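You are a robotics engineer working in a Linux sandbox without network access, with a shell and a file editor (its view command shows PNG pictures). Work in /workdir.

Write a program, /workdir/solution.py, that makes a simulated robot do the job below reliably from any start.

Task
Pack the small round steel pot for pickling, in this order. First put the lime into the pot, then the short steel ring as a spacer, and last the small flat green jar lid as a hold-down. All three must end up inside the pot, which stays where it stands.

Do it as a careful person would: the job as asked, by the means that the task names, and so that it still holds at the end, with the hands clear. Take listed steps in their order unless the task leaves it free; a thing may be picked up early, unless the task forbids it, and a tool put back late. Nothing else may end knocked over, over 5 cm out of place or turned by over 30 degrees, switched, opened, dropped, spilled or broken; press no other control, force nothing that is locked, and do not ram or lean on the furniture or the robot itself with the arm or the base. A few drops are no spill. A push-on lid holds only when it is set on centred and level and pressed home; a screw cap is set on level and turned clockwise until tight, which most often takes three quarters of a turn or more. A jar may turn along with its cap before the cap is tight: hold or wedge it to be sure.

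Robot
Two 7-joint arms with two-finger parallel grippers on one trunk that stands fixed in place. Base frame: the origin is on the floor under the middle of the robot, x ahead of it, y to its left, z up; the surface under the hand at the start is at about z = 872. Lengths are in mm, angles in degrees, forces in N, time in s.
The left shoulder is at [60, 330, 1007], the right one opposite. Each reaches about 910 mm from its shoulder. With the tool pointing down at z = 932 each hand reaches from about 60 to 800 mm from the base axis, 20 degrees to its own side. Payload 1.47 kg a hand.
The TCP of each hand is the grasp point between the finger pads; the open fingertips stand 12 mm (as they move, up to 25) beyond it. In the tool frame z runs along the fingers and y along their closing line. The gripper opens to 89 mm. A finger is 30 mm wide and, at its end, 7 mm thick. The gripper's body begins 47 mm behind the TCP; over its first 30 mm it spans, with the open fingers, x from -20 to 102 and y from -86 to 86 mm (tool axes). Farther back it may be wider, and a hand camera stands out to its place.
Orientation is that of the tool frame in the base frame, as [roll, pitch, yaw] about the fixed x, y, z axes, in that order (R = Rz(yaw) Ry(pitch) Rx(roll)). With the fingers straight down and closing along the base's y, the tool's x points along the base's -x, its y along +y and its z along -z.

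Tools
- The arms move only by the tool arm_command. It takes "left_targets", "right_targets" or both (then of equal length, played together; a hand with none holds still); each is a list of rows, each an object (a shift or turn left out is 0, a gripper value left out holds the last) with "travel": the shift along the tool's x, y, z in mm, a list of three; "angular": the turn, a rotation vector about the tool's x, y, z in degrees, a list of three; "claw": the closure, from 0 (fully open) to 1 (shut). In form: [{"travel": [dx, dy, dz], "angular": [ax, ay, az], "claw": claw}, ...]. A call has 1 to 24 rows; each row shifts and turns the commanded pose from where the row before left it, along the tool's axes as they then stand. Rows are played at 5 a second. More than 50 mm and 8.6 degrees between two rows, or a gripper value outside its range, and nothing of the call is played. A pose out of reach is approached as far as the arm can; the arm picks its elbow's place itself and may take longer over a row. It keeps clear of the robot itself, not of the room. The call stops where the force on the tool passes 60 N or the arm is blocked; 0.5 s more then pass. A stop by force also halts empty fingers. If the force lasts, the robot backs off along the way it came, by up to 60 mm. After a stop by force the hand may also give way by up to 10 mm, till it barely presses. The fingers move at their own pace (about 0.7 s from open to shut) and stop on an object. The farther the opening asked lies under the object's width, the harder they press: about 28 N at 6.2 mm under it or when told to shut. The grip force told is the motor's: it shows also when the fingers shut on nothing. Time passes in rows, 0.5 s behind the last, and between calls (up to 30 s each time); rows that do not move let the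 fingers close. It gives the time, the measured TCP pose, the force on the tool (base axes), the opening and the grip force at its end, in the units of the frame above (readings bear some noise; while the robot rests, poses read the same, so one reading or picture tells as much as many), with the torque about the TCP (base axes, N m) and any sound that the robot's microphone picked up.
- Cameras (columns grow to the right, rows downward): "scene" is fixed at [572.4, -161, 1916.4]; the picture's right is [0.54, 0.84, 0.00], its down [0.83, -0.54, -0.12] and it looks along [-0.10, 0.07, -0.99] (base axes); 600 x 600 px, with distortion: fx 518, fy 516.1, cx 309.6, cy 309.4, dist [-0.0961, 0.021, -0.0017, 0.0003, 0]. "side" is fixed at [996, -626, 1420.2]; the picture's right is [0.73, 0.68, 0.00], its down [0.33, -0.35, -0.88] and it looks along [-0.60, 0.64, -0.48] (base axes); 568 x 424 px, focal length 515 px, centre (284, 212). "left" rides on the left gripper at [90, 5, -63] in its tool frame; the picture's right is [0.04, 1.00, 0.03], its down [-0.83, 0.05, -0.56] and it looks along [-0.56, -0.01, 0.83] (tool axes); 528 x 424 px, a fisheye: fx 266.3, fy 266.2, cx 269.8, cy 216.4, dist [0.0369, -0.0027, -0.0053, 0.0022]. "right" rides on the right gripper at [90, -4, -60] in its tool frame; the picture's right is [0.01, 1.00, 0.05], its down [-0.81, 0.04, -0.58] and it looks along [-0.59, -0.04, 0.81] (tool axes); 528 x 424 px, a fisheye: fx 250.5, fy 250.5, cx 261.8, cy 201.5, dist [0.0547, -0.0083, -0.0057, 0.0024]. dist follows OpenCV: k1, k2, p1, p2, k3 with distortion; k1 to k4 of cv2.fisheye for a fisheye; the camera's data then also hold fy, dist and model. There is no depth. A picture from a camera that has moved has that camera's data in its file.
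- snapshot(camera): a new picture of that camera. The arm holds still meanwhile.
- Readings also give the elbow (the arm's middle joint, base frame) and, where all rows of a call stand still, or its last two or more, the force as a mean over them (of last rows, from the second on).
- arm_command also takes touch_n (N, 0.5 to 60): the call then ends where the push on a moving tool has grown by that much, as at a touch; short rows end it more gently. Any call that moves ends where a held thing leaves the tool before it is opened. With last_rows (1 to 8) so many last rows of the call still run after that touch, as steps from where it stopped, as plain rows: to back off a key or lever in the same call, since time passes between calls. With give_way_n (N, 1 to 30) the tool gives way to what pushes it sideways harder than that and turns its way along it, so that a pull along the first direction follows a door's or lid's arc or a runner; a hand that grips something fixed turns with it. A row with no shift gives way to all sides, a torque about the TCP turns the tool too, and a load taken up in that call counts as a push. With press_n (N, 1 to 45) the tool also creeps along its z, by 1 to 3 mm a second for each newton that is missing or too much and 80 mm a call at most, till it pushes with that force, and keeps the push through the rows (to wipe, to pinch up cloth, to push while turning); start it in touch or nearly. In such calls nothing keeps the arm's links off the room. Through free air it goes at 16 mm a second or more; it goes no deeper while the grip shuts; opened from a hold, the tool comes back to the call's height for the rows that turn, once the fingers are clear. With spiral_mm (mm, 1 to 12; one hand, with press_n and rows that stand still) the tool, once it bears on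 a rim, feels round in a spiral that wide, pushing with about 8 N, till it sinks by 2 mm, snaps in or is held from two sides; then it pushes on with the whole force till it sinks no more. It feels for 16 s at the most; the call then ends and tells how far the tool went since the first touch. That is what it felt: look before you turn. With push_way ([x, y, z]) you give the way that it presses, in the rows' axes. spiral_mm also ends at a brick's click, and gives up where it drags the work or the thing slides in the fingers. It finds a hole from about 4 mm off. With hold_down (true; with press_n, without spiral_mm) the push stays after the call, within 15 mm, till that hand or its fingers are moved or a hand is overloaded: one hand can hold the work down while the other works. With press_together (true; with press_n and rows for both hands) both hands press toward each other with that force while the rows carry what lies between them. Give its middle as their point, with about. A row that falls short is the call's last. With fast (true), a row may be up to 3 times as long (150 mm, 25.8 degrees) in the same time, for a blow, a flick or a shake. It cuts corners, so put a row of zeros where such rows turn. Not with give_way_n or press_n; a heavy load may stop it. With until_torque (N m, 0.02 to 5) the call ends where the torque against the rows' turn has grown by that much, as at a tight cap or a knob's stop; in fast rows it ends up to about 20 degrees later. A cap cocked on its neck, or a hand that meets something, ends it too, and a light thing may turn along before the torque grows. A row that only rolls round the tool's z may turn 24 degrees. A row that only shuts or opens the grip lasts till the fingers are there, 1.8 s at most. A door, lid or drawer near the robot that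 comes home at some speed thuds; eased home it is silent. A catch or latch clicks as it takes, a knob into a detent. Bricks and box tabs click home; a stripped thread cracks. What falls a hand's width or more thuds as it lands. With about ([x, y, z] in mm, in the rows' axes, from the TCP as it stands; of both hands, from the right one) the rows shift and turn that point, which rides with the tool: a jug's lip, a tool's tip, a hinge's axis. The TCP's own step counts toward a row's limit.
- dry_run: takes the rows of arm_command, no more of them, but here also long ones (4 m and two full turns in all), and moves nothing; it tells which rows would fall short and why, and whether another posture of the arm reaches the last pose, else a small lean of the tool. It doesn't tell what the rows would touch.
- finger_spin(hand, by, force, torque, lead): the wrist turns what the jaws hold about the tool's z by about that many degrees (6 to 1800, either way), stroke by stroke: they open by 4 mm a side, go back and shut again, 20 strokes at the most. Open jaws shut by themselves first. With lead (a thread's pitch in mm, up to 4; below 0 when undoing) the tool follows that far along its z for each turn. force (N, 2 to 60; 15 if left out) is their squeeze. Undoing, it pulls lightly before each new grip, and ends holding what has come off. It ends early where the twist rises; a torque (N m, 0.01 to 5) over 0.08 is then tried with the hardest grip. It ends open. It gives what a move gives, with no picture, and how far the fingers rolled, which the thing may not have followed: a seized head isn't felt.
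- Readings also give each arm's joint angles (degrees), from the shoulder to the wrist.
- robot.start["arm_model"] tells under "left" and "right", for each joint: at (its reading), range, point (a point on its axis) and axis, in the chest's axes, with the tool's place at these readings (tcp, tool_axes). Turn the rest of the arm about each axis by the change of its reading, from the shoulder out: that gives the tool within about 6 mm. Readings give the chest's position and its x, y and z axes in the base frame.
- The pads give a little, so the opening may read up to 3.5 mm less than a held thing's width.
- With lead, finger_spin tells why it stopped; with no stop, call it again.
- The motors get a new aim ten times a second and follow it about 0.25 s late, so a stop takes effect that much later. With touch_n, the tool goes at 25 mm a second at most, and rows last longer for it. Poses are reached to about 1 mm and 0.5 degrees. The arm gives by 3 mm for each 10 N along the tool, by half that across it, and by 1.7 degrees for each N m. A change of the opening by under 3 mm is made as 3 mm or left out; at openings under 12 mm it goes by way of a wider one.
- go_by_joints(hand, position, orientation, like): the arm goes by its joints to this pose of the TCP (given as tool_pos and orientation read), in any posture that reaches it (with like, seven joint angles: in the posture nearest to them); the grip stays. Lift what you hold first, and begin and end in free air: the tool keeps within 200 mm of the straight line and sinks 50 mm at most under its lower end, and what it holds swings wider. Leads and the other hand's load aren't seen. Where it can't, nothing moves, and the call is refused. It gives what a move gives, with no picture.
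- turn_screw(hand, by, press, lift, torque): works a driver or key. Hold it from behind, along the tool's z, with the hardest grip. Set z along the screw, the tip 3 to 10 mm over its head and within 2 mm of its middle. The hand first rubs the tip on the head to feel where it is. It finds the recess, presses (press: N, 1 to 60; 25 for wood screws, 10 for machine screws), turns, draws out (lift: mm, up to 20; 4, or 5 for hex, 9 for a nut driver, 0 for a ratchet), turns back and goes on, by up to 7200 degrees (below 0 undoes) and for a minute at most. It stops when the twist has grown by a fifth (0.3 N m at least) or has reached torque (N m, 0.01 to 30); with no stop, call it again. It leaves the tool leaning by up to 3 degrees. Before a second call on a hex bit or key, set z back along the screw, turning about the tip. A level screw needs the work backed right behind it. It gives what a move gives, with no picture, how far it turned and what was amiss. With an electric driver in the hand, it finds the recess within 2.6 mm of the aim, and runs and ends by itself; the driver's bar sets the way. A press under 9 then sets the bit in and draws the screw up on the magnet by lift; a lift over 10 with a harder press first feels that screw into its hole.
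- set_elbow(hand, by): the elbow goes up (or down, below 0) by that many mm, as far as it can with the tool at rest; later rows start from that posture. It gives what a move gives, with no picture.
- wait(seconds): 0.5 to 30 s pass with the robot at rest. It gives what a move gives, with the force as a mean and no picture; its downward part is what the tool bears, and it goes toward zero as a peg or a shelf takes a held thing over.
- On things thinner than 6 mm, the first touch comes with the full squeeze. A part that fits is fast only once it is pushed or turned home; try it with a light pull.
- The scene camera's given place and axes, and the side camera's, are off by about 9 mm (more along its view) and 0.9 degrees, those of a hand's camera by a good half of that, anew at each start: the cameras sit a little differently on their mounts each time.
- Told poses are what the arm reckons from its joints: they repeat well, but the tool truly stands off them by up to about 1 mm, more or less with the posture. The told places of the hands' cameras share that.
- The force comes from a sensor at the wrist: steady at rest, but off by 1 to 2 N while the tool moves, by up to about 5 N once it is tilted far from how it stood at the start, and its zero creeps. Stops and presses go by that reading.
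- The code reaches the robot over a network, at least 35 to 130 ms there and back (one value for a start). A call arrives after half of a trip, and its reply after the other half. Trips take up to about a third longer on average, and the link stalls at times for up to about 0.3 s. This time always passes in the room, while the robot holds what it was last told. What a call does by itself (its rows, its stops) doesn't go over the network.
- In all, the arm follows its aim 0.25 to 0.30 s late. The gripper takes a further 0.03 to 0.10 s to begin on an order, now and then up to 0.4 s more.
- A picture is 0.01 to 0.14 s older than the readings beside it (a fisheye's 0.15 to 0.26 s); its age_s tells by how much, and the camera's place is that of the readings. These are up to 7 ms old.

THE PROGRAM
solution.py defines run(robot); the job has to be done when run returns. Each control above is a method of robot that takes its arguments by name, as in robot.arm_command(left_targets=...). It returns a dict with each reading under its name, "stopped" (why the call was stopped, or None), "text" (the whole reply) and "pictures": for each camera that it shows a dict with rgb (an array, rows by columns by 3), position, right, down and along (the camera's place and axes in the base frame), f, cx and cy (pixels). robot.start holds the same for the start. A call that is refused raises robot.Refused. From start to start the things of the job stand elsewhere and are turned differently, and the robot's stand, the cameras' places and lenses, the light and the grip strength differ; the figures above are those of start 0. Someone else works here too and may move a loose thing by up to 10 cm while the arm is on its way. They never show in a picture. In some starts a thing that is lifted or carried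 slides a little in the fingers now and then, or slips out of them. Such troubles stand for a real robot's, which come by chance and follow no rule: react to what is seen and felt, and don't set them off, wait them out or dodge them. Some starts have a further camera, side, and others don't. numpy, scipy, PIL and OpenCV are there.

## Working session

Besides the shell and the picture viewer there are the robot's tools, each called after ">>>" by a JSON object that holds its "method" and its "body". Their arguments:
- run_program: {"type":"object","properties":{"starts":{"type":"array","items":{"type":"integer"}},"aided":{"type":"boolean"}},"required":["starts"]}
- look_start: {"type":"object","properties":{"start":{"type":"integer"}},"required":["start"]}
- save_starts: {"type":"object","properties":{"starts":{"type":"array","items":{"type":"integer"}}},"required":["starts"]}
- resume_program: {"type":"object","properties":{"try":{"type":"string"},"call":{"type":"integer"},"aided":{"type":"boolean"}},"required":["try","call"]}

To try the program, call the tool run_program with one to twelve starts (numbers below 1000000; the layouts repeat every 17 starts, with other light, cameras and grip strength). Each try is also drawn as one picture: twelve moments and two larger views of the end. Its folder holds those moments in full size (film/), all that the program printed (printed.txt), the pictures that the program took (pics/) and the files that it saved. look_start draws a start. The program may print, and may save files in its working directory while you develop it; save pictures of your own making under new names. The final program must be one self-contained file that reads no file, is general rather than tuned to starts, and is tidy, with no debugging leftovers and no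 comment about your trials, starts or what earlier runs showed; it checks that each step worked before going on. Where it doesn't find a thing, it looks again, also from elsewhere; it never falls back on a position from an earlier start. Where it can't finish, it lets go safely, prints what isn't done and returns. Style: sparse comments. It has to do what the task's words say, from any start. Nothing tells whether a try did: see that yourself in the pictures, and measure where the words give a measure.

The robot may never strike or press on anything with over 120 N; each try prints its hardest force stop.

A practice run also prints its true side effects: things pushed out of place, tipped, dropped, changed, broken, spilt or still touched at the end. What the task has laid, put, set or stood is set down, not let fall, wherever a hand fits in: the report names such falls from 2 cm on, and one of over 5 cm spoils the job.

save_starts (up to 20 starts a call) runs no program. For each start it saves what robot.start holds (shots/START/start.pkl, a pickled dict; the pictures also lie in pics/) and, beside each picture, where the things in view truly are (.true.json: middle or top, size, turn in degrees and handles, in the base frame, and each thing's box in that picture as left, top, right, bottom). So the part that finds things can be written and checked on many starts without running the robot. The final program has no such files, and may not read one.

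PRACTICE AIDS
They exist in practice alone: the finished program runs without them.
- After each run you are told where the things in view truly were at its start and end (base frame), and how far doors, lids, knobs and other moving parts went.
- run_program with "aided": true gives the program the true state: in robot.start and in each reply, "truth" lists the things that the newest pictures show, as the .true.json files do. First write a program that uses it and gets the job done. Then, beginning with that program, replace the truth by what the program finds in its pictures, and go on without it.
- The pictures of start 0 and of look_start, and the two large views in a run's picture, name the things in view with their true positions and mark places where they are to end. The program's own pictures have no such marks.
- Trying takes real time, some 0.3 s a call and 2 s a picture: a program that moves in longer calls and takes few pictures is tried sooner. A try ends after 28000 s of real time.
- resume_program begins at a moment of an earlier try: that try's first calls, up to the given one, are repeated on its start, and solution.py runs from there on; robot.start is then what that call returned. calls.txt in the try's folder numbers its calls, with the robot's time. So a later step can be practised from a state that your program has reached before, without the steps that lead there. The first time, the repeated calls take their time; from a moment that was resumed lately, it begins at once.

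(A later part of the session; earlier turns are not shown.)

```bash
cd /workdir && cat mk.sh && wc -l parts/*.py && cat parts/a_head.py parts/b_see.py
```

```text
cat parts/a_head.py parts/b_see.py parts/c_arm.py parts/d_plan.py parts/e_job.py > m.py
if [ "$1" = final ]; then grep -v '^ *LOG(' m.py > solution.py; else cat m.py parts/x_log.py > solution.py; fi
python3 -c "import solution"
   54 parts/a_head.py
  303 parts/b_see.py
  177 parts/c_arm.py
  122 parts/d_plan.py
  405 parts/e_job.py
   82 parts/x_aided.py
    9 parts/x_drop.py
   10 parts/x_exp.py
   19 parts/x_flip.py
   27 parts/x_log.py
   34 parts/x_pre.py
 1242 total
"""Pack the pot: first the lime, then the steel ring, last the jar lid. Units: mm, degrees, N."""
from dataclasses import dataclass, replace
from heapq import nlargest
from itertools import islice, product
from operator import itemgetter

import cv2
import numpy as np
from scipy import ndimage
from scipy.optimize import least_squares
from scipy.spatial.distance import cdist
from scipy.spatial.transform import Rotation

ORDER = ("lime", "ring", "lid")
UP = np.array([0.0, 0.0, 1.0])
FULL_OPENING = 88.9


class Setback(Exception):
    """A step did not work; it may be tried again."""


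@dataclass
class Thing:
    """A round thing: the middle of its top circle (of the lime, its centre) and its radius."""
    name: str
    at: np.ndarray
    radius: float
    outline: np.ndarray = None
    lime_offset: np.ndarray = None
    margin: float = 0.0

    @property
    def top(self):
        return self.at[2] + (self.radius if self.name == "lime" else 0.0)


def unit(heading):
    a = np.radians(heading)
    return np.stack([np.cos(a), np.sin(a), np.zeros_like(a)], -1)


def bearing(v):
    return np.degrees(np.arctan2(v[1], v[0]))


def wrap(angle):
    return (angle + 180.0) % 360.0 - 180.0


def apart(a, b):
    return np.linalg.norm((np.asarray(a) - b)[..., :2], axis=-1)


# ---------------------------------------------------------------- seeing

@dataclass
class Kind:
    """How a thing shows: across its top circle `layer` rises outward, by about `rise` a mm or more."""
    layer: str
    rise: float
    radii: tuple
    heights: tuple
    outer: float = 1.0  # the thing's radius over that of the circle that is seen
    faintest: float = 0.4  # the least circle score from afar
    sure: float = 0.7  # the least circle score from close by


KINDS = {"lime": Kind("plain", 0.03, (17, 32), (15, 30)),
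         "pot": Kind("light", 0.08, (33, 52), (62, 120)),
         "ring": Kind("light", 0.012, (21, 35), (24, 40), outer=1.045, faintest=0.85),
         "lid": Kind("plain", 0.02, (21, 35), (3, 21), outer=1.18, sure=0.55)}

# Straight stretches of a finger's outline as its hand's camera sees it: from, to, outward.
# x is the tool's, y counts outward from the pad and z from the fingertip.
FINGER_EDGES = [((-15, 0, -34), (-15, 0, -7), (-1, -1, 0)),
                ((-11, 0, -2.8), (11, 0, -2.8), (0, -1, 1)),
                ((15, 2.7, -1.9), (15, 5.3, -1.9), (1, 0, 1)),
                ((16, 6, -13), (16, 6, -5), (1, 1, 0))]


class View:
    """A picture with its camera, and layers that don't depend on its brightness and colour cast."""

    def __init__(self, picture):
        self.position = np.array(picture["position"], float)
        self.axes = np.array([picture["right"], picture["down"], picture["along"]], float)
        self.focal = np.array([picture["f"], picture.get("fy", picture["f"])])
        self.centre = np.array([picture["cx"], picture["cy"]])
        self.fisheye = picture.get("model") == "fisheye"
        self.dist = picture.get("dist", np.zeros(5))
        rgb = np.asarray(picture["rgb"], np.float32)
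        self.grey = rgb.mean(2)
        self.light = np.log(self.grey + 8)
        red, green, blue = np.moveaxis(np.log(cv2.GaussianBlur(rgb, (0, 0), 0.7) + 8), 2, 0)
        bright = self.grey >= np.median(self.grey)
        self.green = green - red - np.median((green - red)[bright])
        self.yellow = red - blue - np.median((red - blue)[bright])
        self.plain = -self.green

    def project(self, points):
        x, y, z = np.moveaxis((points - self.position) @ self.axes.T, -1, 0)
        k = self.dist
        if self.fisheye:
            off = np.hypot(x, y) + 1e-9
            t = np.arctan2(off, z)
            scale = t * (1 + k[0] * t ** 2 + k[1] * t ** 4 + k[2] * t ** 6 + k[3] * t ** 8) / off
            x, y, ahead = x * scale, y * scale, t < 1.05
        else:
            x, y = x / np.maximum(z, 1), y / np.maximum(z, 1)
            rr = x * x + y * y
            scale = 1 + k[0] * rr + k[1] * rr ** 2 + k[4] * rr ** 3
            x, y, ahead = (x * scale + 2 * k[2] * x * y + k[3] * (rr + 2 * x * x),
                           y * scale + 2 * k[3] * x * y + k[2] * (rr + 2 * y * y), rr < 1.2)
        return np.where(ahead[..., None], np.stack([x, y], -1) * self.focal + self.centre, -9.0)

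    def sees(self, points):
        pixels = self.project(points)
        return ((pixels > 1) & (pixels < np.array(self.grey.shape[::-1]) - 2)).all(-1)

    def sample(self, layer, points):
        columns, rows = np.moveaxis(self.project(points), -1, 0)
        return ndimage.map_coordinates(getattr(self, layer), [rows, columns], order=1, mode="nearest")

    def edges(self, layer, points, normals, span):
        """Where the layer rises most steeply along each normal, and how steeply."""
        steps = np.arange(-span, span + 0.01, 0.1)
        profiles = self.sample(layer, points[:, None] + steps[:, None] * normals[:, None])
        rise = ndimage.gaussian_filter1d(profiles, 3.5, order=1, mode="nearest") * 10
        return points + steps[rise.argmax(1), None] * normals, rise.max(1) * self.sees(points)

    def onto(self, points, height):
        """Follow the sight lines through the points to another height."""
        sight = points - self.position
        return self.position + sight * (height - self.position[2]) / sight[..., 2:]


def level_grid(middle, half, step):
    ticks = np.arange(-(half // step), half // step + 1) * step
    return middle + np.stack(np.meshgrid(ticks, ticks, [0.0], indexing="ij"), -1)[:, :, 0]


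def camera_shift(shots):
    """How far a hand's camera is off its told place (tool axes), from the outline of the fingers."""
    samples = []
    for view, pos, turn, opening in shots:
        points, normals, ways = [], [], []
        for (a, b, outward), side in product(FINGER_EDGES, ([1, 1, 1], [1, -1, 1])):
            points += list((np.linspace(a, b, 10) + [0, opening / 2, tip_reach(opening)]) * side)
            normals += [np.multiply(outward, side) / np.sqrt(2)] * 10
            ways += [np.subtract(b, a) * side] * 10
        samples.append((view, turn, pos + points @ turn.T, normals @ turn.T, ways @ turn.T))

    shifts = np.array(list(product(np.arange(-13.0, 13.1), repeat=3)))
    score = 0.0
    for view, turn, points, normals, _ in samples:
        at = points - (shifts @ turn.T)[:, None]
        rise = view.sample("light", at + 0.8 * normals) - view.sample("light", at - 0.8 * normals)
        score = score + np.tanh(3 * rise).mean(1) / len(samples)
    if score.max() < 0.35:
        return None
    shift = shifts[score.argmax()]

    rows, wanted = [], []
    for view, turn, points, normals, ways in samples:
        seen, rise = view.edges("grey", points - turn @ shift, normals, 1.8)
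        across = np.cross(seen - view.position, ways)
        across /= np.linalg.norm(across, axis=1, keepdims=True)
        clear = rise > 0.4 * np.median(rise)
        rows += list((across @ turn)[clear])
        wanted += list(((points - seen) * across).sum(1)[clear])
    return least_squares(lambda s: np.array(rows) @ s - wanted, shift, loss="cauchy", f_scale=0.25).x


def circle_scores(views, kind, grid, radii):
    """For each grid point, how well the views agree on a circle round it (up to 1), and its radius."""
    step = grid[1, 0, 0] - grid[0, 0, 0]
    slopes = np.zeros((2, *grid.shape[:2]), np.float32)
    for view in views:
        slope = np.array(np.gradient(ndimage.gaussian_filter(view.sample(kind.layer, grid), 0.8), step))
        slope *= ndimage.binary_erosion(view.sees(grid), iterations=3)
        slopes += slope / np.sqrt((slope ** 2).sum(0) + kind.rise ** 2) / len(views)
    scores = []
    for radius in radii:
        offsets = level_grid(np.zeros(3), radius + 2 * step, step)
        length = np.linalg.norm(offsets, axis=2) + 1e-9
        weight = np.clip(1 - abs(length - radius) / step, 0, None)
        kernel = offsets * (weight / weight.sum() / length)[..., None]
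        scores.append(sum(cv2.filter2D(slopes[i], -1, kernel[..., i].astype(np.float32),
                                       borderType=cv2.BORDER_CONSTANT) for i in (0, 1)))
    return np.max(scores, 0), np.asarray(radii)[np.argmax(scores, 0)]


def best_circle(views, name, near, within, heights, radii):
    """The best level circle near a place, as (score, thing)."""
    kind, best = KINDS[name], (-1.0, None)
    for height in heights:
        grid = level_grid(np.array([*near[:2], height]), within + max(radii) + 6, 1.0)
        score, radius = circle_scores(views, kind, grid, radii)
        score[apart(grid, near) > within] = -1
        i = np.unravel_index(score.argmax(), score.shape)
        if score[i] > best[0]:
            best = score[i], Thing(name, grid[i], radius[i] * kind.outer)
    return best


def known_circle(view, thing, within, lifts=(0.0,)):
    """Find a measured thing again in one view, as (score, thing)."""
    radius = thing.radius / KINDS[thing.name].outer
    return best_circle([view], thing.name, thing.at, within, thing.top + np.array(lifts), [radius])


def refine_circle(views, thing):
    """Fit the top circle to its edges in all the views."""
    kind = KINDS[thing.name]
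    normals = unit(np.arange(0, 360, 4.0))
    circle = np.array([*thing.at, thing.radius / kind.outer])

    def misses(values):
        x, y, z, radius = values
        return np.concatenate([apart(view.onto(points, z), [x, y, z]) - radius for view, points in seen])

    for span in (3.0, 1.6):
        seen = []
        for view in views:
            points, rise = view.edges(kind.layer, circle[:3] + circle[3] * normals, normals, span)
            seen.append((view, points[rise >= 0.3 * np.percentile(rise, 75)]))
        circle = least_squares(misses, circle, loss="cauchy", f_scale=0.3).x
    return Thing(thing.name, circle[:3], circle[3] * kind.outer)


def green_blobs(view, grid):
    """Whole, compact green patches on the grid, as (name, points); the lid's has a pale middle."""
    step = grid[1, 0, 0] - grid[0, 0, 0]
    seen = view.sees(grid)
    green = ndimage.binary_opening((view.sample("green", grid) > 0.14) & seen)
    filled = ndimage.binary_fill_holes(green)
    border = ~ndimage.binary_erosion(seen, iterations=2)
    labels, _ = ndimage.label(filled)
    blobs = []
    for label, box in enumerate(ndimage.find_objects(labels), 1):
        patch = labels[box] == label
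        points = grid[box][patch]
        if len(points) * step ** 2 < 300 or border[box][patch].any():
            continue
        narrow, wide = 2 * np.sqrt(np.linalg.eigvalsh(np.cov(points[:, :2].T)))
        if len(points) * step ** 2 < 0.9 * np.pi * narrow * wide or wide > 1.9 * narrow:
            continue
        if green[box][patch].mean() < 0.87:
            blobs.append(("lid", points))
        elif np.median(view.sample("green", points) + view.sample("yellow", points)) > 0.35:
            blobs.append(("lime", points))
    return blobs


def blob_radius(points):
    """The radius of a ball whose shadow on a level plane these points are."""
    return 2 * np.sqrt(np.linalg.eigvalsh(np.cov(points[:, :2].T)).prod() ** 0.5)


def matched_blobs(first, second, grid, tolerance):
    """Green things that two views agree on, placed where their sight lines cross."""
    things = []
    for (name, a), (other, b) in product(green_blobs(first, grid), green_blobs(second, grid)):
        sights = np.array([a.mean(0) - first.position, b.mean(0) - second.position])
        shares = np.linalg.lstsq(sights.T * [1, -1], second.position - first.position, rcond=None)[0]
        ends = [first.position, second.position] + shares[:, None] * sights
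        radii = shares * [blob_radius(a), blob_radius(b)]
        if name == "lime":
            radii *= np.sqrt(abs(sights[:, 2]) / np.linalg.norm(sights, axis=1))
        low, high = KINDS[name].radii
        if name == other and np.linalg.norm(ends[0] - ends[1]) < tolerance and low < radii.min() \
                and radii.max() < min(high, 1.3 * radii.min()):
            outline = np.vstack([(a - a.mean(0)) * shares[0], (b - b.mean(0)) * shares[1]])
            things.append(Thing(name, ends.mean(0), radii.mean(), outline))
    return things


def disc(thing, inner, outer):
    """Points on the thing's level between two multiples of its radius."""
    radii = np.sqrt(np.linspace(inner ** 2, outer ** 2, 8)) * thing.radius
    return (thing.at + radii[:, None, None] * unit(np.arange(0, 360, 8.0))).reshape(-1, 3)


def looks_right(view, thing):
    """Whether the colours within a circle suit the thing that it is taken for."""
    inside = view.sample("light", disc(thing, 0.1, 0.9)) - np.median(view.sample("light", disc(thing, 1.7, 2.2)))
    dark, middling, bright = np.percentile(inside, [10, 50, 90])
    band = np.median(view.sample("green", disc(thing, 0.55, 0.75)))
    if thing.name == "pot":
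        return dark < -0.8 and bright - dark > 0.7
    if thing.name == "ring":
        return -1.2 < middling < -0.12 and bright - dark < 0.9 and abs(band) < 0.1
    return band > 0.06 and np.median(view.sample("green", disc(thing, 0.1, 0.35))) < 0.6 * band


def candidates(view, name, middle, half, counter):
    """Places on the counter where one view may show the thing, the likeliest first."""
    kind = KINDS[name]
    grid = level_grid(np.array([*middle[:2], counter + np.mean(kind.heights)]), half, 2.0)
    if name == "lime":
        limes = [Thing(name, points.mean(0), blob_radius(points))
                 for found, points in green_blobs(view, grid) if found == name]
        return sorted((t for t in limes if 14 < t.radius < 42), key=lambda t: apart(t.at, middle))
    score, radius = circle_scores([view], kind, grid, np.arange(*kind.radii, 2.0))
    ranked = []
    for i in zip(*np.nonzero((score == ndimage.maximum_filter(score, 21)) & (score > kind.faintest))):
        thing = Thing(name, grid[i], radius[i] * kind.outer)
        around = view.sample("light", disc(thing, 1.7, 2.2))
        unlike_counter = abs(np.median(around) - np.percentile(view.light, 65))
        uneven = np.subtract(*np.percentile(around, [80, 35]))
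        rank = score[i] - 0.3 * unlike_counter - 0.5 * uneven - (apart(thing.at, middle) / 900) ** 2
        if rank > 0.1 and looks_right(view, thing):
            ranked.append((rank, thing))
    return [thing for _, thing in sorted(ranked, key=lambda entry: -entry[0])]


def lime_in(views, pot):
    """Where a lime lies, from the pot's middle, or None. It is brighter than its mirror images."""
    grid = level_grid(pot.at - 1.2 * pot.radius * UP, 1.3 * pot.radius, 1.0)
    green = 0.0
    for view in views:
        through_mouth = apart(view.onto(grid, pot.top), pot.at) < 0.95 * pot.radius
        shine = view.sample("grey", grid) / np.percentile(view.grey, 65)
        green = green + through_mouth * shine * np.clip(view.sample("green", grid) - 0.1, 0, 0.15) / len(views)
    green = ndimage.gaussian_filter(green, 12, mode="constant")
    return (grid.reshape(-1, 3)[green.argmax()] - pot.at) * [1.2, 1.2, 0] if green.max() > 0.011 else None


def mouth_pattern(views, pot):
    """What shows in the pot's mouth, for comparing one look with the next."""
    cells = level_grid(np.zeros(3), 40, 1.0)
    grid, mouth = pot.at + cells * pot.radius / 40, apart(cells, 0) < 34
    return np.concatenate([ndimage.gaussian_filter(view.sample("light", grid), 1.2)[mouth]
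                           - np.median(view.sample("light", disc(pot, 1.7, 2.2))) for view in views])


class BareCounter:
    """How far each place is from the counter's edges, the sink and things that are not part of the job."""

    def __init__(self, view, middle, counter, things):
        self.grid = level_grid(np.array([*middle[:2], counter]), 600, 2.0)
        slope = sum(ndimage.gaussian_gradient_magnitude(view.sample(layer, self.grid), 1.2) / 2
                    for layer in ("light", "green"))
        busy = (slope > 0.032) | ~view.sees(self.grid)
        for thing in things:
            for place in (thing.at, view.onto(thing.at, counter)):
                busy &= apart(self.grid, place) > 1.4 * thing.radius + 14
        labels, _ = ndimage.label(busy, np.ones((3, 3)))
        busy &= np.bincount(labels.ravel())[labels] > 20
        self.distance = 2 * ndimage.distance_transform_edt(~busy)

    def room(self, points):
        cells = (np.atleast_2d(points) - self.grid[0, 0])[:, :2] / 2
        return ndimage.map_coordinates(self.distance, cells.T, order=1)
```

```bash
cd /workdir && cat parts/c_arm.py parts/d_plan.py
```

```text
# ---------------------------------------------------------------- the arms

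def axes(angles):
    """Tool axes for (heading, tilt, spin): the fingers lean from straight down toward the heading."""
    heading, tilt, spin = angles
    return Rotation.from_euler("ZYZ", [heading, -tilt, spin], degrees=True).as_matrix() * [1, -1, -1]


def tip_reach(opening):
    """How far the fingertips stand beyond the TCP; they swing on 55 mm links."""
    return np.sqrt(55.0 ** 2 - (opening / 2 - 9.0) ** 2) - 29.9


def box_points(xs, ys, zs, step=12):
    ticks = [np.linspace(a, b, int(np.ceil(abs(b - a) / step)) + 1) for a, b in (xs, ys, zs)]
    return np.stack(np.meshgrid(*ticks), -1).reshape(-1, 3)


def finger_points(opening, step=12):
    y, z = opening / 2, tip_reach(opening)
    one = np.vstack([box_points((-15, 15), (y, y + 7), (z - 40, z), step),
                     box_points((-8, 8), (y, y + 13), (z - 40, z - 11), step),
                     box_points((-13, 13), (y, y + 20), (z - 56, z - 42)),
                     box_points((-8, 8), (y, y + 33), (z - 70, z - 55)),
                     box_points((-8, 8), (y, 50 + 0.8 * y), (-85, z - 72))])
    return np.vstack([one, one * [1, -1, 1]])


HAND_POINTS = np.vstack([box_points((-24, 30), (-52, 52), (-80, -47)),
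                         box_points((-33, 35), (-50, 50), (-150, -80)),
                         box_points((-60, -33), (-20, 20), (-122, -77)),
                         box_points((72, 108), (-20, 20), (-92, -47)),
                         box_points((35, 72), (-8, 8), (-130, -85)),
                         box_points((-39, 39), (-25, 25), (-285, -150)),
                         box_points((-25, 25), (-45, 45), (-285, -150))])


def gap(points, thing):
    """Distance of each point from an upright thing; the pot bulges below its rim."""
    below = thing.top - points[:, 2]
    radius = thing.radius + 2.0
    if thing.name == "pot":
        radius = radius + 0.3 * thing.radius * (1 - (1 - np.clip(below / thing.radius, 0, 1)) ** 2)
    beside = apart(points, thing.at) - radius
    return np.where(below < 0, np.hypot(np.maximum(beside, 0), below), np.maximum(beside, -below)) - thing.margin


class Arm:
    def __init__(self, robot, side):
        self.robot, self.side = robot, side
        model = robot.start["arm_model"][side]
        shoulder, elbow, wrist = np.array(model["point"])[[1, 3, 5]]
        self.shoulder = shoulder @ np.array(robot.start["chest axes"]) + robot.start["chest position"]
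        self.upper, self.fore = np.linalg.norm(elbow - shoulder), np.linalg.norm(wrist - elbow)
        hand = np.array(model["tcp"]) - wrist
        self.hand_along = abs(hand @ model["axis"][6])
        self.hand_across = np.sqrt(hand @ hand - self.hand_along ** 2)
        self.read(robot.start)
        out = self.heading_to(self.pos)
        self.angles = np.array([out + wrap(bearing(self.axes[:, 0]) - out), 0.0, 0.0])
        self.asked = self.opening
        self.camera_shift = None
        self.margin = 0.0  # grows when the arm is blocked, so that the same move isn't planned again

    def read(self, reply):
        self.pos = np.array(reply[self.side + "_tool_pos"], float)
        self.axes = Rotation.from_euler("xyz", reply[self.side + "_orientation"], degrees=True).as_matrix()
        self.opening = reply[self.side + "_opening"]
        self.squeeze = reply[self.side + "_grasp_force"]
        self.force = reply[self.side + "_wrist_force"]

    def heading_to(self, point):
        return bearing(point - self.shoulder)

    def wrist(self, pos, angles):
        z = axes(angles)[:, 2]
        back = pos - self.hand_along * z
        inward = self.shoulder - back
        inward -= (inward @ z) * z
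        return back + self.hand_across * inward / np.linalg.norm(inward)

    def reaches(self, pos, angles, spare=5.0):
        return np.linalg.norm(self.wrist(pos, angles) - self.shoulder) < self.upper + self.fore - spare

    def clearance(self, pos, angles, opening, things, counter):
        """Least distance of the hand and forearm from the things and, fingers apart, from the counter."""
        turn = axes(angles)
        wrist = self.wrist(pos, angles)
        span = np.linalg.norm(wrist - self.shoulder)
        out = (wrist - self.shoulder) / span
        along = min((span ** 2 + self.upper ** 2 - self.fore ** 2) / (2 * span), self.upper)
        elbow = self.shoulder + along * out + 0.8 * np.sqrt(self.upper ** 2 - along ** 2) * UP
        across = np.cross(out, turn[:, 2])
        across /= np.linalg.norm(across)
        forearm = np.array([wrist + t * (elbow - wrist) + s * across
                            for t in np.linspace(0, 1, 11) for s in np.linspace(-65 - 60 * t, 65 - 20 * t, 6)])
        body = pos + HAND_POINTS @ turn.T
        hand = np.vstack([body, pos + finger_points(opening) @ turn.T])
        gaps = [body[:, 2].min() - counter, forearm[:, 2].min() - 45 - counter]
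        for thing in things:
            gaps += [gap(hand, thing).min(), gap(forearm, thing).min() - 45]
        return min(gaps) - self.margin

    def leaned(self, pos, angles, spare=3.0):
        """The same angles with as much more tilt as the reach needs."""
        heading, least, spin = angles
        tilts = (tilt for tilt in np.arange(least, 85, 0.5) if self.reaches(pos, (heading, tilt, spin), spare))
        return np.array([heading, next(tilts, least), spin], float)

    def play(self, rows, **options):
        for i in range(0, len(rows), 24):
            reply = self.robot.arm_command(**{self.side + "_targets": rows[i:i + 24]}, **options)
            self.read(reply)
            if reply["stopped"]:
                if "blocked" in reply["stopped"]:
                    self.margin += 10
                return reply["stopped"]
        return None

    def go(self, pos, angles=None, step=36.0, settle=False, **options):
        """Move along a straight line; returns why the move stopped early, or None."""
        angles = self.angles if angles is None else np.array(angles, float)
        start, first = self.pos, self.angles
        count = int(np.ceil(max(np.linalg.norm(pos - start) / step, np.abs(angles - first).sum() / 7, 1)))
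        shares = np.arange(1, count + 1) / count
        if step > 10 and count > 1:
            shares = np.sort(np.append(shares, [0.3 / count, 1 - 0.3 / count]))
        rows, at, turn = [], self.pos, self.axes
        for share in shares:
            to = start + share * (pos - start)
            aim = axes(self.leaned(to, first + share * (angles - first)))
            swing = Rotation.from_matrix(turn.T @ aim).as_rotvec(degrees=True)
            parts = int(np.linalg.norm(swing) // 8.4) + 1
            for _ in range(parts):
                rows.append({"travel": (turn.T @ (to - at) / parts).tolist(), "angular": (swing / parts).tolist()})
                turn = turn @ Rotation.from_rotvec(swing / parts, degrees=True).as_matrix()
            at = to
        stopped = self.play(rows + [{"travel": [0, 0, 0]}] * (2 if settle else 0), **options)
        way = np.linalg.norm(pos - start)
        done = min(np.linalg.norm(self.pos - start) / way, 1.0) if stopped and way > 1 else 1.0
        self.angles = self.leaned(self.pos, first + done * (angles - first))
        return stopped

    def fold(self, pos, angles):
        """Go by the joints into an untwisted posture; in straight moves the elbow wanders."""
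        orientation = Rotation.from_matrix(axes(angles)).as_euler("xyz", degrees=True)
        reply = self.robot.go_by_joints(hand=self.side, position=pos.tolist(), orientation=orientation.tolist(),
                                        like=[-20, -20, 0, 75, 0, 125, 10])
        self.read(reply)
        self.angles = np.array(angles, float)
        return reply["stopped"]

    def set_opening(self, *openings):
        openings = np.clip(openings, 0, FULL_OPENING).tolist()
        self.asked = openings[-1]
        self.play([{"claw": 1 - opening / FULL_OPENING} for opening in openings])

    def pinch(self, least, force=2.5):
        """Shut in the smallest steps, so as not to crush; False if nothing is met down to `least`."""
        while self.squeeze < force:
            if self.asked < least:
                return False
            if self.squeeze < 2.5:
                self.set_opening(self.asked - 3.05)
            else:  # the jaws make no step under 3 mm, so a finer one goes by way of a step back
                self.set_opening(self.asked + 3.05, self.asked - 1.3)
        return self.opening > 2.5

    def follow(self, places, **options):
        steps = np.diff(np.vstack([self.pos, places]), axis=0) @ self.axes
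        return self.play([{"travel": step.tolist()} for step in steps], **options)

    def lowest_point(self):
        points = self.pos + finger_points(self.opening) @ self.axes.T
        return points[points[:, 2].argmin()]


# ---------------------------------------------------------------- planning

@dataclass
class Grasp:
    """The lime is taken round its middle, the ring by the wall on one side, the lid by its edge."""
    arm: Arm
    thing: Thing
    angles: tuple
    side: int
    merit: float = 0.0

    @property
    def opening(self):
        across = 2 * self.thing.radius
        return min({"lime": across + 28, "ring": 26, "lid": across + 17}[self.thing.name], FULL_OPENING)

    def pos(self, counter):
        thing, turn = self.thing, axes(self.angles)
        if thing.name == "lime":
            return thing.at - 0.2 * thing.radius * UP - turn @ [0, 0, tip_reach(1.8 * thing.radius) - 4]
        bite, width, level = (16, 8, thing.top - 16) if thing.name == "ring" else (3, 2 * thing.radius, counter + 1)
        tilt = np.radians(self.angles[1] + 0.01)
        behind = (min(bite / np.tan(tilt), 30 * np.cos(tilt)) - bite * np.tan(tilt)) / 2
        pad_corner = [*thing.at[:2], level] - behind * unit(self.angles[0])
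        return pad_corner - turn @ [-15, self.side * (thing.radius - 3), tip_reach(width)]


def spare_width(lime, heading):
    """How much wider the lime is across this heading than where it is narrowest."""
    widths = np.ptp(lime.outline @ unit(heading + 90 + np.arange(0, 180, 5.0)).T, axis=0)
    return widths[0] - widths.min()


def toward_lime(pot, heading, side):
    """The ring goes in off centre, away from the finger outside it: how far the lime lies that way."""
    return 0 if pot.lime_offset is None else -side * (unit(heading + 90) @ pot.lime_offset)


def best_grasp(arm, thing, pot, others, counter, turns):
    """The clearest, most upright grasp, or None. The load stays level, so the tilt must suit the pot too."""
    out, best = arm.heading_to(thing.at), None
    tilts = [tilt for tilt in range(0, 65, 2) if arm.reaches(pot.at + 40 * UP, (arm.heading_to(pot.at), tilt, 0), 8)]
    for turn, side in product(turns, (1, -1) if thing.name == "ring" else (0,)):
        grasps = (Grasp(arm, thing, (out + turn, tilt, 0), side) for tilt in tilts)
        in_reach = (grasp for grasp in grasps if arm.reaches(grasp.pos(counter), grasp.angles, 7))
        for grasp in islice(in_reach, 0, 9, 4):
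            clear = arm.clearance(grasp.pos(counter), grasp.angles, grasp.opening, others, counter)
            grasp.merit = min(clear, 22) - 0.3 * grasp.angles[1] - 0.03 * abs(turn) - apart(thing.at, arm.shoulder) / 200
            grasp.merit += 0.8 * toward_lime(pot, arm.heading_to(pot.at), side)
            if thing.outline is not None:
                grasp.merit -= 2 * spare_width(thing, out + turn)
            if clear > 7 and (best is None or grasp.merit > best.merit):
                best = grasp
    return best


def best_slide(arm, lid, pot, others, counter, turns, bare):
    """Where shut fingers can press on the lid and draw it to a better place: (pos, angles, shift) or None."""
    out = arm.heading_to(lid.at)
    shifts = []
    for length, heading in product(range(40, 191, 25), range(0, 360, 15)):
        track = np.linspace(lid.at, lid.at + length * unit(heading), 9)[1:]
        if bare.room(track).min() > lid.radius + 10 and all(gap(track, t).min() > lid.radius for t in others):
            grasp = best_grasp(arm, replace(lid, at=track[-1]), pot, others, counter, (-30, 0, 30))
            if grasp:
                shifts.append((grasp.merit - 0.05 * length, track[-1] - lid.at))
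    presses = []
    fingers = finger_points(0)
    least = arm.leaned(lid.at - 30 * unit(out), (out, 16, 0))[1]
    for turn, spin, aside in product(turns, range(-60, 61, 15), (-0.65, 0, 0.65)):
        for tilt in np.arange(least, 72):
            angles = (out + turn, tilt, spin)
            tips = fingers @ axes(angles).T
            pos = lid.at + aside * lid.radius * unit(out + 90) - tips[tips[:, 2] < tips[:, 2].min() + 0.1].mean(0)
            if arm.reaches(pos, angles, 4):
                cost = 0.1 * tilt + 0.03 * abs(spin) + 4 * abs(aside)
                presses.append((min(arm.clearance(pos, angles, 0, others, counter), 22) - cost, cost, pos, angles))
                break
    best, most = None, -np.inf
    for (_, cost, pos, angles), (worth, shift) in product(nlargest(8, presses, itemgetter(0)),
                                                          nlargest(25, shifts, itemgetter(0))):
        clear = min(arm.clearance(pos + share * shift, angles, 0, others, counter) for share in np.linspace(0, 1, 7))
        merit = 2 * min(clear, 22) - cost + worth
        if clear > -2 and merit > most and arm.reaches(pos + shift, angles, 4):
            best, most = (pos, angles, shift), merit
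    return best


def angles_over(pot, grasp):
    """How the hand stands as it lowers its load into the pot."""
    arm, over = grasp.arm, pot.at + 40 * UP
    out = arm.heading_to(pot.at)
    turns = [turn for turn in range(-80, 81, 10) if turn == 0 or arm.reaches(over, (out + turn, grasp.angles[1], 0), 12)]
    return out + max(turns, key=lambda t: toward_lime(pot, out + t, grasp.side) - 0.02 * abs(t)), grasp.angles[1], 0


def way_into(pot, hand, foot, radius, height, release):
    """TCP places down into the pot and toward the lime, as deep as the fingers can still open by `release`.

    The hand's points and the load's foot count from the TCP. Only the load may go in under the rim,
    for the fingers have to rise straight out."""
    centred = pot.at - [*foot[:2], min(hand[:, 2].min(), foot[2]) - 12]
    asides = level_grid(np.zeros(3), 18, 1.0).reshape(-1, 3)
    aim = np.zeros(3) if pot.lime_offset is None else pot.lime_offset
    mouth, way, length = 0.93 * pot.radius, [], 0
    for depth in np.arange(0, 1.9 * pot.radius, 1.75):
        pos = centred - depth * UP
        inside = pos + hand[pos[2] + hand[:, 2] < pot.top + 1.5]
        room = hand_room = mouth - cdist(asides[:, :2], (pot.at - inside)[:, :2]).max(1, initial=0)
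        sunk = pot.top - pos[2] - foot[2]
        if sunk > -1.5:
            bulge = 0.45 * np.clip(sunk - height, 0, 0.4 * pot.radius)
            room = np.minimum(hand_room, mouth + bulge - radius - apart(asides, 0))
        i = (np.minimum(room, 3) - 0.1 * apart(asides, aim * min(depth / pot.radius, 1) ** 2)).argmax()
        if room[i] < 0:
            break
        way.append(pos + asides[i])
        if 2 * hand_room[i] >= release:
            length = len(way)
    return np.array(way[:length])
```

```bash
cd /workdir && cat parts/e_job.py parts/x_log.py parts/x_drop.py dev.py
```

```text
# ---------------------------------------------------------------- the job

@dataclass
class Load:
    grasp: Grasp
    taken_at: np.ndarray
    in_hand: np.ndarray

    @property
    def thing(self):
        return replace(self.grasp.thing, at=self.grasp.arm.pos + self.grasp.arm.axes @ self.in_hand)

    def is_held(self):
        """Feel for the load; a grip that has gone slack is taken up."""
        return self.grasp.arm.pinch(1.4 * self.grasp.thing.radius)


class Packer:
    def __init__(self, robot):
        self.robot = robot
        self.arms = [Arm(robot, side) for side in ("left", "right")]
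        self.middle = np.array([600.0, 0.0, 0.0])
        self.counter = min(arm.pos[2] for arm in self.arms) - 320  # a first guess, soon measured
        self.counter_known = False
        self.things = {}
        self.packed = []
        self.tried = []
        self.overlooked = []
        self.scene_shift = None
        self.bare = None
        self.pot_seen_by, self.pot_views = None, []
        self.load = None
        self.before = None

    # -------- moving

    def safe_height(self):
        return self.things["pot"].top + 70 if "pot" in self.things else self.counter + 170

    def move(self, arm, pos, angles=None, **options):
        stopped = arm.go(pos, angles, **options)
        if stopped and self.load and "left the tool" in stopped:
            self.check_hold()
            stopped = arm.go(pos, angles, **options)
        if stopped or np.linalg.norm(arm.pos - pos) > 8:
            raise Setback(stopped or f"the {arm.side} arm fell short")

    def rise(self, arm, step=36.0):
        if arm.pos[2] < self.safe_height() - 8:
            self.move(arm, np.array([*arm.pos[:2], self.safe_height()]), step=step)

    def park(self, arm):
        side = np.sign(arm.shoulder[1])
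        pos, angles = np.array([300, 420 * side, self.counter + 380]), (30 * side, 0, 0)
        if apart(arm.pos, pos) > 20:
            self.rise(arm)
            try:
                stopped = arm.fold(pos, angles)
            except self.robot.Refused:
                stopped = arm.go(pos, angles)
            if stopped:
                raise Setback(stopped)

    def travel(self, arm, pos, angles):
        for other in self.arms:
            if other is not arm:
                self.park(other)
        step = 24.0 if self.load else 36.0
        self.rise(arm, step)
        if pos[2] < self.safe_height() - 8:
            self.move(arm, np.array([*pos[:2], self.safe_height()]), angles, step=step)
            self.move(arm, pos, angles, step=5, settle=True, touch_n=5)
        else:
            self.move(arm, pos, angles, step=step, settle=True)

    def nearest_arm(self, *places):
        return min(self.arms, key=lambda arm: max(apart(place, arm.shoulder) for place in places))

    # -------- finding

    def look(self, camera):
        return View(self.robot.snapshot(camera=camera)["pictures"][camera])

    def look_by_hand(self, arm):
        view = self.look(arm.side)
        if arm.camera_shift is not None:
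            view.position += arm.axes @ arm.camera_shift
        return view

    def look_at(self, arm, place, distance, aside=0, least_tilt=28):
        for tilt in range(least_tilt, 81, 2):
            angles = (arm.heading_to(place), tilt, 0)
            pos = place - axes(angles) @ [90 - 0.57 * distance, aside, 0.82 * distance - 62]
            if arm.reaches(pos, angles, 15):
                break
        self.travel(arm, pos, angles)
        return self.look_by_hand(arm)

    def in_reach(self, view, name):
        return [thing for thing in candidates(view, name, self.middle, 550, self.counter)
                if apart(thing.at, self.nearest_arm(thing.at).shoulder) < 1000
                and (name == "pot" or "pot" not in self.things or apart(thing.at, self.things["pot"].at) > 55)]

    def survey(self):
        """With the arms out of the way, note roughly where the loose things stand now."""
        for arm in self.arms:
            self.park(arm)
        view = self.look("scene")
        if self.scene_shift is None and self.pot_views:
            pot = self.things["pot"]
            score, seen = known_circle(view, pot, 60)
            self.scene_shift = pot.at - seen.at if score > 0.35 else None
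        if self.scene_shift is not None:
            view.position += self.scene_shift
            pot = self.things["pot"]
            if known_circle(view, pot, 8)[0] < 0.5:
                self.things["pot"] = known_circle(view, pot, 130)[1]
                self.pot_seen_by = None
        for name in ("pot", *ORDER):
            if name not in self.packed and not (name == "pot" and self.pot_views):
                last = self.things.get(name)
                seen = [t for t in self.in_reach(view, name) if last is None or apart(t.at, last.at) < 150]
                if seen:
                    self.things[name] = seen[0]
        self.bare = BareCounter(view, self.middle, self.counter, self.things.values())
        return view

    def overviews(self):
        yield self.survey()
        if "side" in self.robot.start["pictures"]:
            yield self.look("side")
        for offset in ([0, 150, 0], [150, -150, 0], [-100, -150, 0]):
            place = self.middle + offset + self.counter * UP
            yield self.look_at(self.nearest_arm(place), place, 400)

    def leads(self, name):
        """Where a thing may be: where it was last seen, then what one camera after another suggests."""
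        if name in self.things:
            yield self.things[name].at
        for view in self.overviews():
            yield from (thing.at for thing in self.in_reach(view, name)[:2])

    def inspect(self, name, near, arm):
        """Measure a thing from two sides with a hand's camera; None if it isn't there."""
        if arm.asked < 88:
            arm.set_opening(FULL_OPENING)
        distance = (180 if name == "pot" else 300) if self.counter_known else 380
        tilt = (28, 50, 10)[self.overlooked.count(name) % 3]
        shots = [(self.look_at(arm, near, distance, aside * distance, tilt), arm.pos, arm.axes, arm.opening)
                 for aside in (-0.24, 0.24)]
        views, kind = [shot[0] for shot in shots], KINDS[name]
        if name == "lime":
            limes = [t for t in matched_blobs(*views, level_grid(near, 170, 1.0), 8) if t.name == name]
            return min(limes, key=lambda t: apart(t.at, near), default=None)
        shift = camera_shift(shots) if name == "pot" and arm.camera_shift is None else None
        if shift is not None:
            for view, _, turn, _ in shots:
                view.position += turn @ shift
        heights = self.counter + np.arange(*kind.heights, 3)
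        score, thing = best_circle(views, name, near, 60, heights, np.arange(*kind.radii))
        if score < kind.sure:
            return None
        if shift is not None:
            arm.camera_shift = shift
        thing = refine_circle(views, thing)
        if name == "pot":
            self.pot_seen_by, self.pot_views = arm, views
            thing.lime_offset = lime_in(views, thing)
        return thing

    def locate(self, name, arm=None):
        tried = []
        for near in self.leads(name):
            if any(apart(near, place) < 30 for place in tried):
                continue
            tried.append(near)
            looker = arm if arm and apart(near, arm.shoulder) < 950 else self.nearest_arm(near)
            thing = self.inspect(name, near, looker)
            if thing:
                self.things[name] = thing
                if name == "lime" and not self.packed:
                    self.counter, self.counter_known = thing.at[2] - thing.radius, True
                return thing
        self.overlooked.append(name)
        raise Setback(f"the {name} was not found")

    def others(self, name):
        return [thing for thing in self.things.values() if thing.name != name]

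    # -------- handling

    def untried_turns(self, arm, thing, unlike):
        """Headings from the shoulder's line, less those that have failed with the thing in this place."""
        failed = [old.angles[0] - arm.heading_to(thing.at) for old in self.tried
                  if old.arm is arm and apart(old.thing.at, thing.at) < 5]
        return [turn for turn in range(-80, 81, 5) if all(abs(turn - old) > unlike for old in failed)]

    def hover(self, arm, thing, pos, angles):
        """Go to just above pos, and make sure that the thing is still there."""
        self.travel(arm, pos + 45 * UP, angles)
        view = self.look_by_hand(arm)
        if thing.name == "lime":
            blobs = green_blobs(view, level_grid(thing.at, 60, 1.0))
            there = any(apart(points.mean(0), thing.at) < 10 for _, points in blobs)
        else:
            there = known_circle(view, thing, 5)[0] > 0.35
        if not there:
            raise Setback(f"the {thing.name} is no longer where it was seen")

    def touch_down(self, arm, pos, level):
        """Lower the hand through pos until the fingers touch, as they should near the level."""
        touched = arm.go(pos + 7 * UP, step=5, touch_n=3.5) or arm.go(pos - 12 * UP, step=1.5, touch_n=2.5)
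        found = arm.lowest_point()[2]
        LOG(self, f"touch {found - level:.1f}")
        if not touched or abs(found - level) > 7:
            raise Setback("the fingers did not touch down where expected")
        return found

    def slide(self, arm, lid):
        """Press on the lid and draw it to where it can be gripped; False if it doesn't come along."""
        turns = self.untried_turns(arm, lid, 3)
        plan = best_slide(arm, lid, self.things["pot"], self.others("lid"), self.counter, turns, self.bare)
        if plan is None:
            return False
        pos, angles, shift = plan
        self.tried.append(Grasp(arm, lid, angles, 0))
        LOG(self, f"slide {np.array(angles)} {shift}")
        arm.set_opening(0)
        self.travel(arm, pos + 25 * UP, angles)
        press = max(arm.force[2] + 7, 1)  # a tilted hand reads some force even in free air
        self.touch_down(arm, pos, lid.top)
        start, offsets = arm.pos, []
        for share in (0, 7 / np.linalg.norm(shift), 0.3, 0.65, 1):
            places = [arm.pos] * 4 + list(np.linspace(arm.pos, start + share * shift, 12))
            stopped = arm.follow(places, press_n=press, push_way=(arm.axes.T @ -UP).tolist())
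            seen = known_circle(self.look_by_hand(arm), replace(lid, at=lid.at + share * shift), 12)[1]
            offsets.append(seen.at - arm.pos)
            LOG(self, f"   share {share:.2f} {offsets[-1]} {arm.force}")
            if stopped or apart(offsets[-1], offsets[0]) > 4:
                break
        self.move(arm, arm.pos + 30 * UP, step=10)
        self.things["lid"] = seen
        return apart(seen.at, lid.at) > 10

    def find_grasp(self, arm, name):
        """A grasp not yet tried: with room to spare if need be after a slide, at worst brushing by the pot."""
        def plan(margin=0.0):
            others = [replace(other, margin=margin) for other in self.others(name)]
            return best_grasp(arm, thing, self.things["pot"], others, self.counter, self.untried_turns(arm, thing, 7))

        thing = self.locate(name, arm)
        grasp = plan()
        if grasp is None and name == "lid" and self.slide(arm, thing):
            thing = self.locate(name, arm)
            return plan()
        return grasp or plan(margin=-10) or plan(margin=-22)

    def pick(self, grasp):
        arm, thing = grasp.arm, grasp.thing
        pos = grasp.pos(self.counter)
        arm.set_opening(grasp.opening)
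        self.hover(arm, thing, pos, grasp.angles)
        if thing.name == "lid":
            self.counter = self.touch_down(arm, pos, self.counter)
            self.move(arm, grasp.pos(self.counter))
        else:
            self.move(arm, pos, step=5, touch_n=3.5)
        arm.set_opening(0 if thing.name == "ring" else 2 * thing.radius + 5)
        if not arm.pinch(1.4 * thing.radius, force=8):
            arm.set_opening(grasp.opening)
            raise Setback(f"the grip missed the {thing.name}")
        if thing.name == "lid":
            arm.set_opening(arm.asked - 3.05)
        LOG(self, f"grip {arm.opening} {arm.squeeze}", arm)
        self.load = Load(grasp, arm.pos, arm.axes.T @ (thing.at - arm.pos))
        self.move(arm, arm.pos + 40 * UP, step=6)
        self.check_hold()

    def check_hold(self):
        if not self.load.is_held():
            raise Setback(f"the {self.load.thing.name} slipped out")

    def lower_into_pot(self, grasp):
        """Bring the load down as far as the hand fits; returns the height at which the hand is clear again."""
        arm, name, pot = grasp.arm, grasp.thing.name, self.things["pot"]
        angles = angles_over(pot, grasp)
        self.travel(arm, pot.at + 70 * UP - (50 + 0.9 * angles[1]) * unit(angles[0]), angles)
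        self.check_hold()
        view = self.look_by_hand(arm)
        if known_circle(view, pot, 5)[0] < 0.5:
            raise Setback("the pot is no longer where it was seen")
        thing = self.load.thing
        if name == "lid":
            score, thing = known_circle(view, thing, 15, np.arange(-12, 6, 1.5))
            LOG(self, f"held lid {score:.2f} {thing.at - self.load.thing.at}")
            if score < 0.6:
                raise Setback("the lid has turned in the fingers")
        height, width = grasp.thing.top - self.counter, arm.opening
        foot = [*thing.at[:2], thing.top - height] - arm.pos
        hand = np.vstack([finger_points(width, 4), HAND_POINTS]) @ axes(angles).T
        way = way_into(pot, hand, foot, thing.radius, height, {"lime": 2.6, "ring": 5, "lid": 10}[name])
        self.travel(arm, way[0], angles)
        touched = arm.follow(way[1:], touch_n=3)
        LOG(self, f"{name} in: width {width:.1f} squeeze {arm.squeeze} short {arm.pos[2] - way[-1][2]:.1f} aside {(way[-1] - way[0])[:2]} lime {pot.lime_offset} tip {pot.top - arm.lowest_point()[2]:.1f} {touched and 'touch'}", arm)
        self.check_hold()
        if touched:
            if arm.pos[2] > way[-1][2] + 6 and arm.pos[2] + foot[2] > pot.top - 8:
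                raise Setback(f"the {name} caught on the pot's rim")
            arm.go(arm.pos + 2.5 * UP)
        return way[0][2]

    def put_in(self, grasp):
        arm, name = grasp.arm, grasp.thing.name
        for aside in (0, 9, 13):
            clear_height = self.lower_into_pot(grasp)
            opening = arm.opening + {"lime": 3.5, "ring": 7, "lid": 10}[name]
            arm.set_opening(opening)
            # The mouth may keep the fingers from opening; closing them again shows it, and frees them from the pot.
            while name == "lime" and arm.pinch(opening - 5.5) and arm.pos[2] < clear_height - 12:
                self.move(arm, arm.pos + 6 * UP)
                arm.set_opening(opening)
            if name == "ring" and aside:  # it clings to the inner pad: take it under the rim, which strips it off
                arm.go(arm.pos + aside * grasp.side * arm.axes[:, 1], step=3, touch_n=3)
            self.move(arm, np.array([*arm.pos[:2], clear_height]), step=7)
            if name == "ring":
                arm.set_opening(0)
            if not arm.pinch(arm.asked + 1):
                self.load = None
                return
        raise Setback(f"the {name} stayed in the fingers")

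    def attempt(self, name):
        self.survey()
        if not self.counter_known:
            self.locate("lime")
            self.survey()
        if not self.pot_views:
            self.locate("pot")
            self.survey()
        thing, pot = self.things.get(name) or self.locate(name), self.things["pot"]
        grasps = [best_grasp(arm, thing, pot, self.others(name), self.counter, (-60, -30, 0, 30, 60))
                  for arm in self.arms]
        grasp = max(filter(None, grasps), key=lambda g: g.merit, default=None)
        arm = grasp.arm if grasp else self.nearest_arm(thing.at, pot.at)
        if self.pot_seen_by is not arm:
            pot = self.locate("pot", arm)
        grasp = self.find_grasp(arm, name)
        if grasp is None:
            raise Setback(f"there is no room to grip the {name}")
        LOG(self, f"{name} {arm.side} turn {grasp.angles[0] - arm.heading_to(grasp.thing.at):.0f} tilt {grasp.angles[1]} merit {grasp.merit:.0f}")
        self.tried.append(grasp)
        self.pick(grasp)
        self.before = arm, mouth_pattern(self.pot_views, pot)
        self.put_in(grasp)

    def went_in(self, name):
        """Whether the pot now shows the lime or, for the other things, something new."""
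        if self.before is None:
            return False
        arm, pattern = self.before
        pot = self.locate("pot", arm)
        self.before = None
        if name == "lime":
            return pot.lime_offset is not None
        changed = np.mean(abs(mouth_pattern(self.pot_views, pot) - pattern) > 0.25)
        LOG(self, f"changed {changed:.2f}")
        return changed > 0.1

    def recover(self):
        """Set down what is still held, and free the hands."""
        if self.load and self.load.is_held():
            grasp, pos = self.load.grasp, self.load.taken_at
            self.travel(grasp.arm, pos + 30 * UP, grasp.angles)
            grasp.arm.go(pos, step=2, touch_n=3)
            grasp.arm.set_opening(grasp.opening)
            self.before = None
        self.load = None
        for arm in self.arms:
            self.rise(arm, 12)

    def pack(self, name):
        for _ in range(6):
            self.try_to(self.attempt, name)
            self.try_to(self.recover)
            if self.try_to(self.went_in, name):
                self.packed.append(name)
                del self.things[name]
                return True
        return False

    def try_to(self, step, *arguments):
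        try:
            return step(*arguments)
        except (Setback, self.robot.Refused) as setback:
            print("Setback:", setback)
            self.pot_seen_by = None


def run(robot):
    packer = Packer(robot)
    done = all(packer.pack(name) for name in ORDER)
    for arm in packer.arms:
        packer.try_to(packer.park, arm)
    if not done:
        print("Not in the pot:", ", ".join(name for name in ORDER if name not in packer.packed))


import pickle, sys
np.set_printoptions(precision=1, suppress=True)
SHOTS=[];TRUE={}
N={'lime':'lime','pot':'steel grease pot','ring':'biscuit ring','lid':'jar lid'}
def _look(self,camera,tag=None):
    r=self.robot.snapshot(camera=camera);TRUE.update({t['name']:t for t in r.get('truth') or []})
    f=sys._getframe(1);names=[]
    while f: names.append(f.f_code.co_name+(' '+f.f_locals['name'] if f.f_code.co_name=='inspect' else ''));f=f.f_back
    tag=tag or next(n for n in names if not n.startswith(('look','<')))
    a={a.side:a for a in self.arms}.get(camera)
    SHOTS.append(dict(tag=f'{len(self.packed)} {tag}',cam=camera,pic=r['pictures'][camera],truth={k:TRUE.get(v) for k,v in N.items()},arm=a and (a.pos,a.axes,a.opening),shift=a and a.camera_shift,counter=self.counter,things={k:(t.at,t.radius) for k,t in self.things.items()}))
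    return View(r['pictures'][camera])
Packer.look=_look
def LOG(self,text,arm=None):
    print(len(SHOTS),text,file=open('log.txt','a'))
    if arm: _look(self,arm.side,text[:8])
_run=run
def run(robot):
    try: _run(robot)
    finally: pickle.dump(SHOTS,open('shots.pkl','wb'))
_read=Arm.read
def read(self,r):
    _read(self,r)
    print(round(r['t']),self.side[0],self.pos.astype(int),'e',np.array(r[self.side+'_elbow']).astype(int),np.array(r[self.side+'_joint angles']).astype(int),self.opening,self.squeeze,(r.get('stopped') or '')[11:80],file=open('arm.txt','a'))
Arm.read=read

_move=Packer.move;DROPPED=set()
def move(self,arm,pos,angles=None,**k):
    if self.load and angles is not None and self.load.thing.name not in DROPPED:
        n=self.load.thing.name;DROPPED.add(n);f=np.random.default_rng(int(abs(arm.pos[0]*100))).uniform(.1,1)
        arm.go(arm.pos+f*(pos-arm.pos),arm.angles+f*(np.array(angles)-arm.angles),step=24)
        a=arm.asked;print('drop',n,round(apart(self.load.thing.at,self.things['pot'].at)));arm.set_opening(arm.opening+8);arm.set_opening(a)
    _move(self,arm,pos,angles,**k)
Packer.move=move
from tools import *
from m import *
np.set_printoptions(precision=1,suppress=True,linewidth=200)
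def shots(r): return pickle.load(open(f'runs/{r}/shots.pkl','rb'))
def V(s):
    v=View(s['pic'])
    if s['arm'] and s['shift'] is not None: v.position+=s['arm'][1]@s['shift']
    return v
def TH(s,n): return Thing(n,*s['things'][n])
def rel(s):
    T=s['truth'];p=T['pot'];o=np.array([*p['centre'][:2],p['foot_top_z'][0]])
    return ' '.join(f"{n} {(np.array(T[n]['centre'])-o).astype(int)} t{T[n]['tilt']:.0f}" for n in ORDER if T[n])
def tile(s,label,size=266,box=(60,380,104,424)):
    im=s['pic']['rgb']
    if s['arm']: im=im[box[0]:box[1],box[2]:box[3]]
    im=cv2.resize(im,(size,size),interpolation=cv2.INTER_AREA);cv2.putText(im,label,(5,15),0,.5,(255,255,0),1);return im
```

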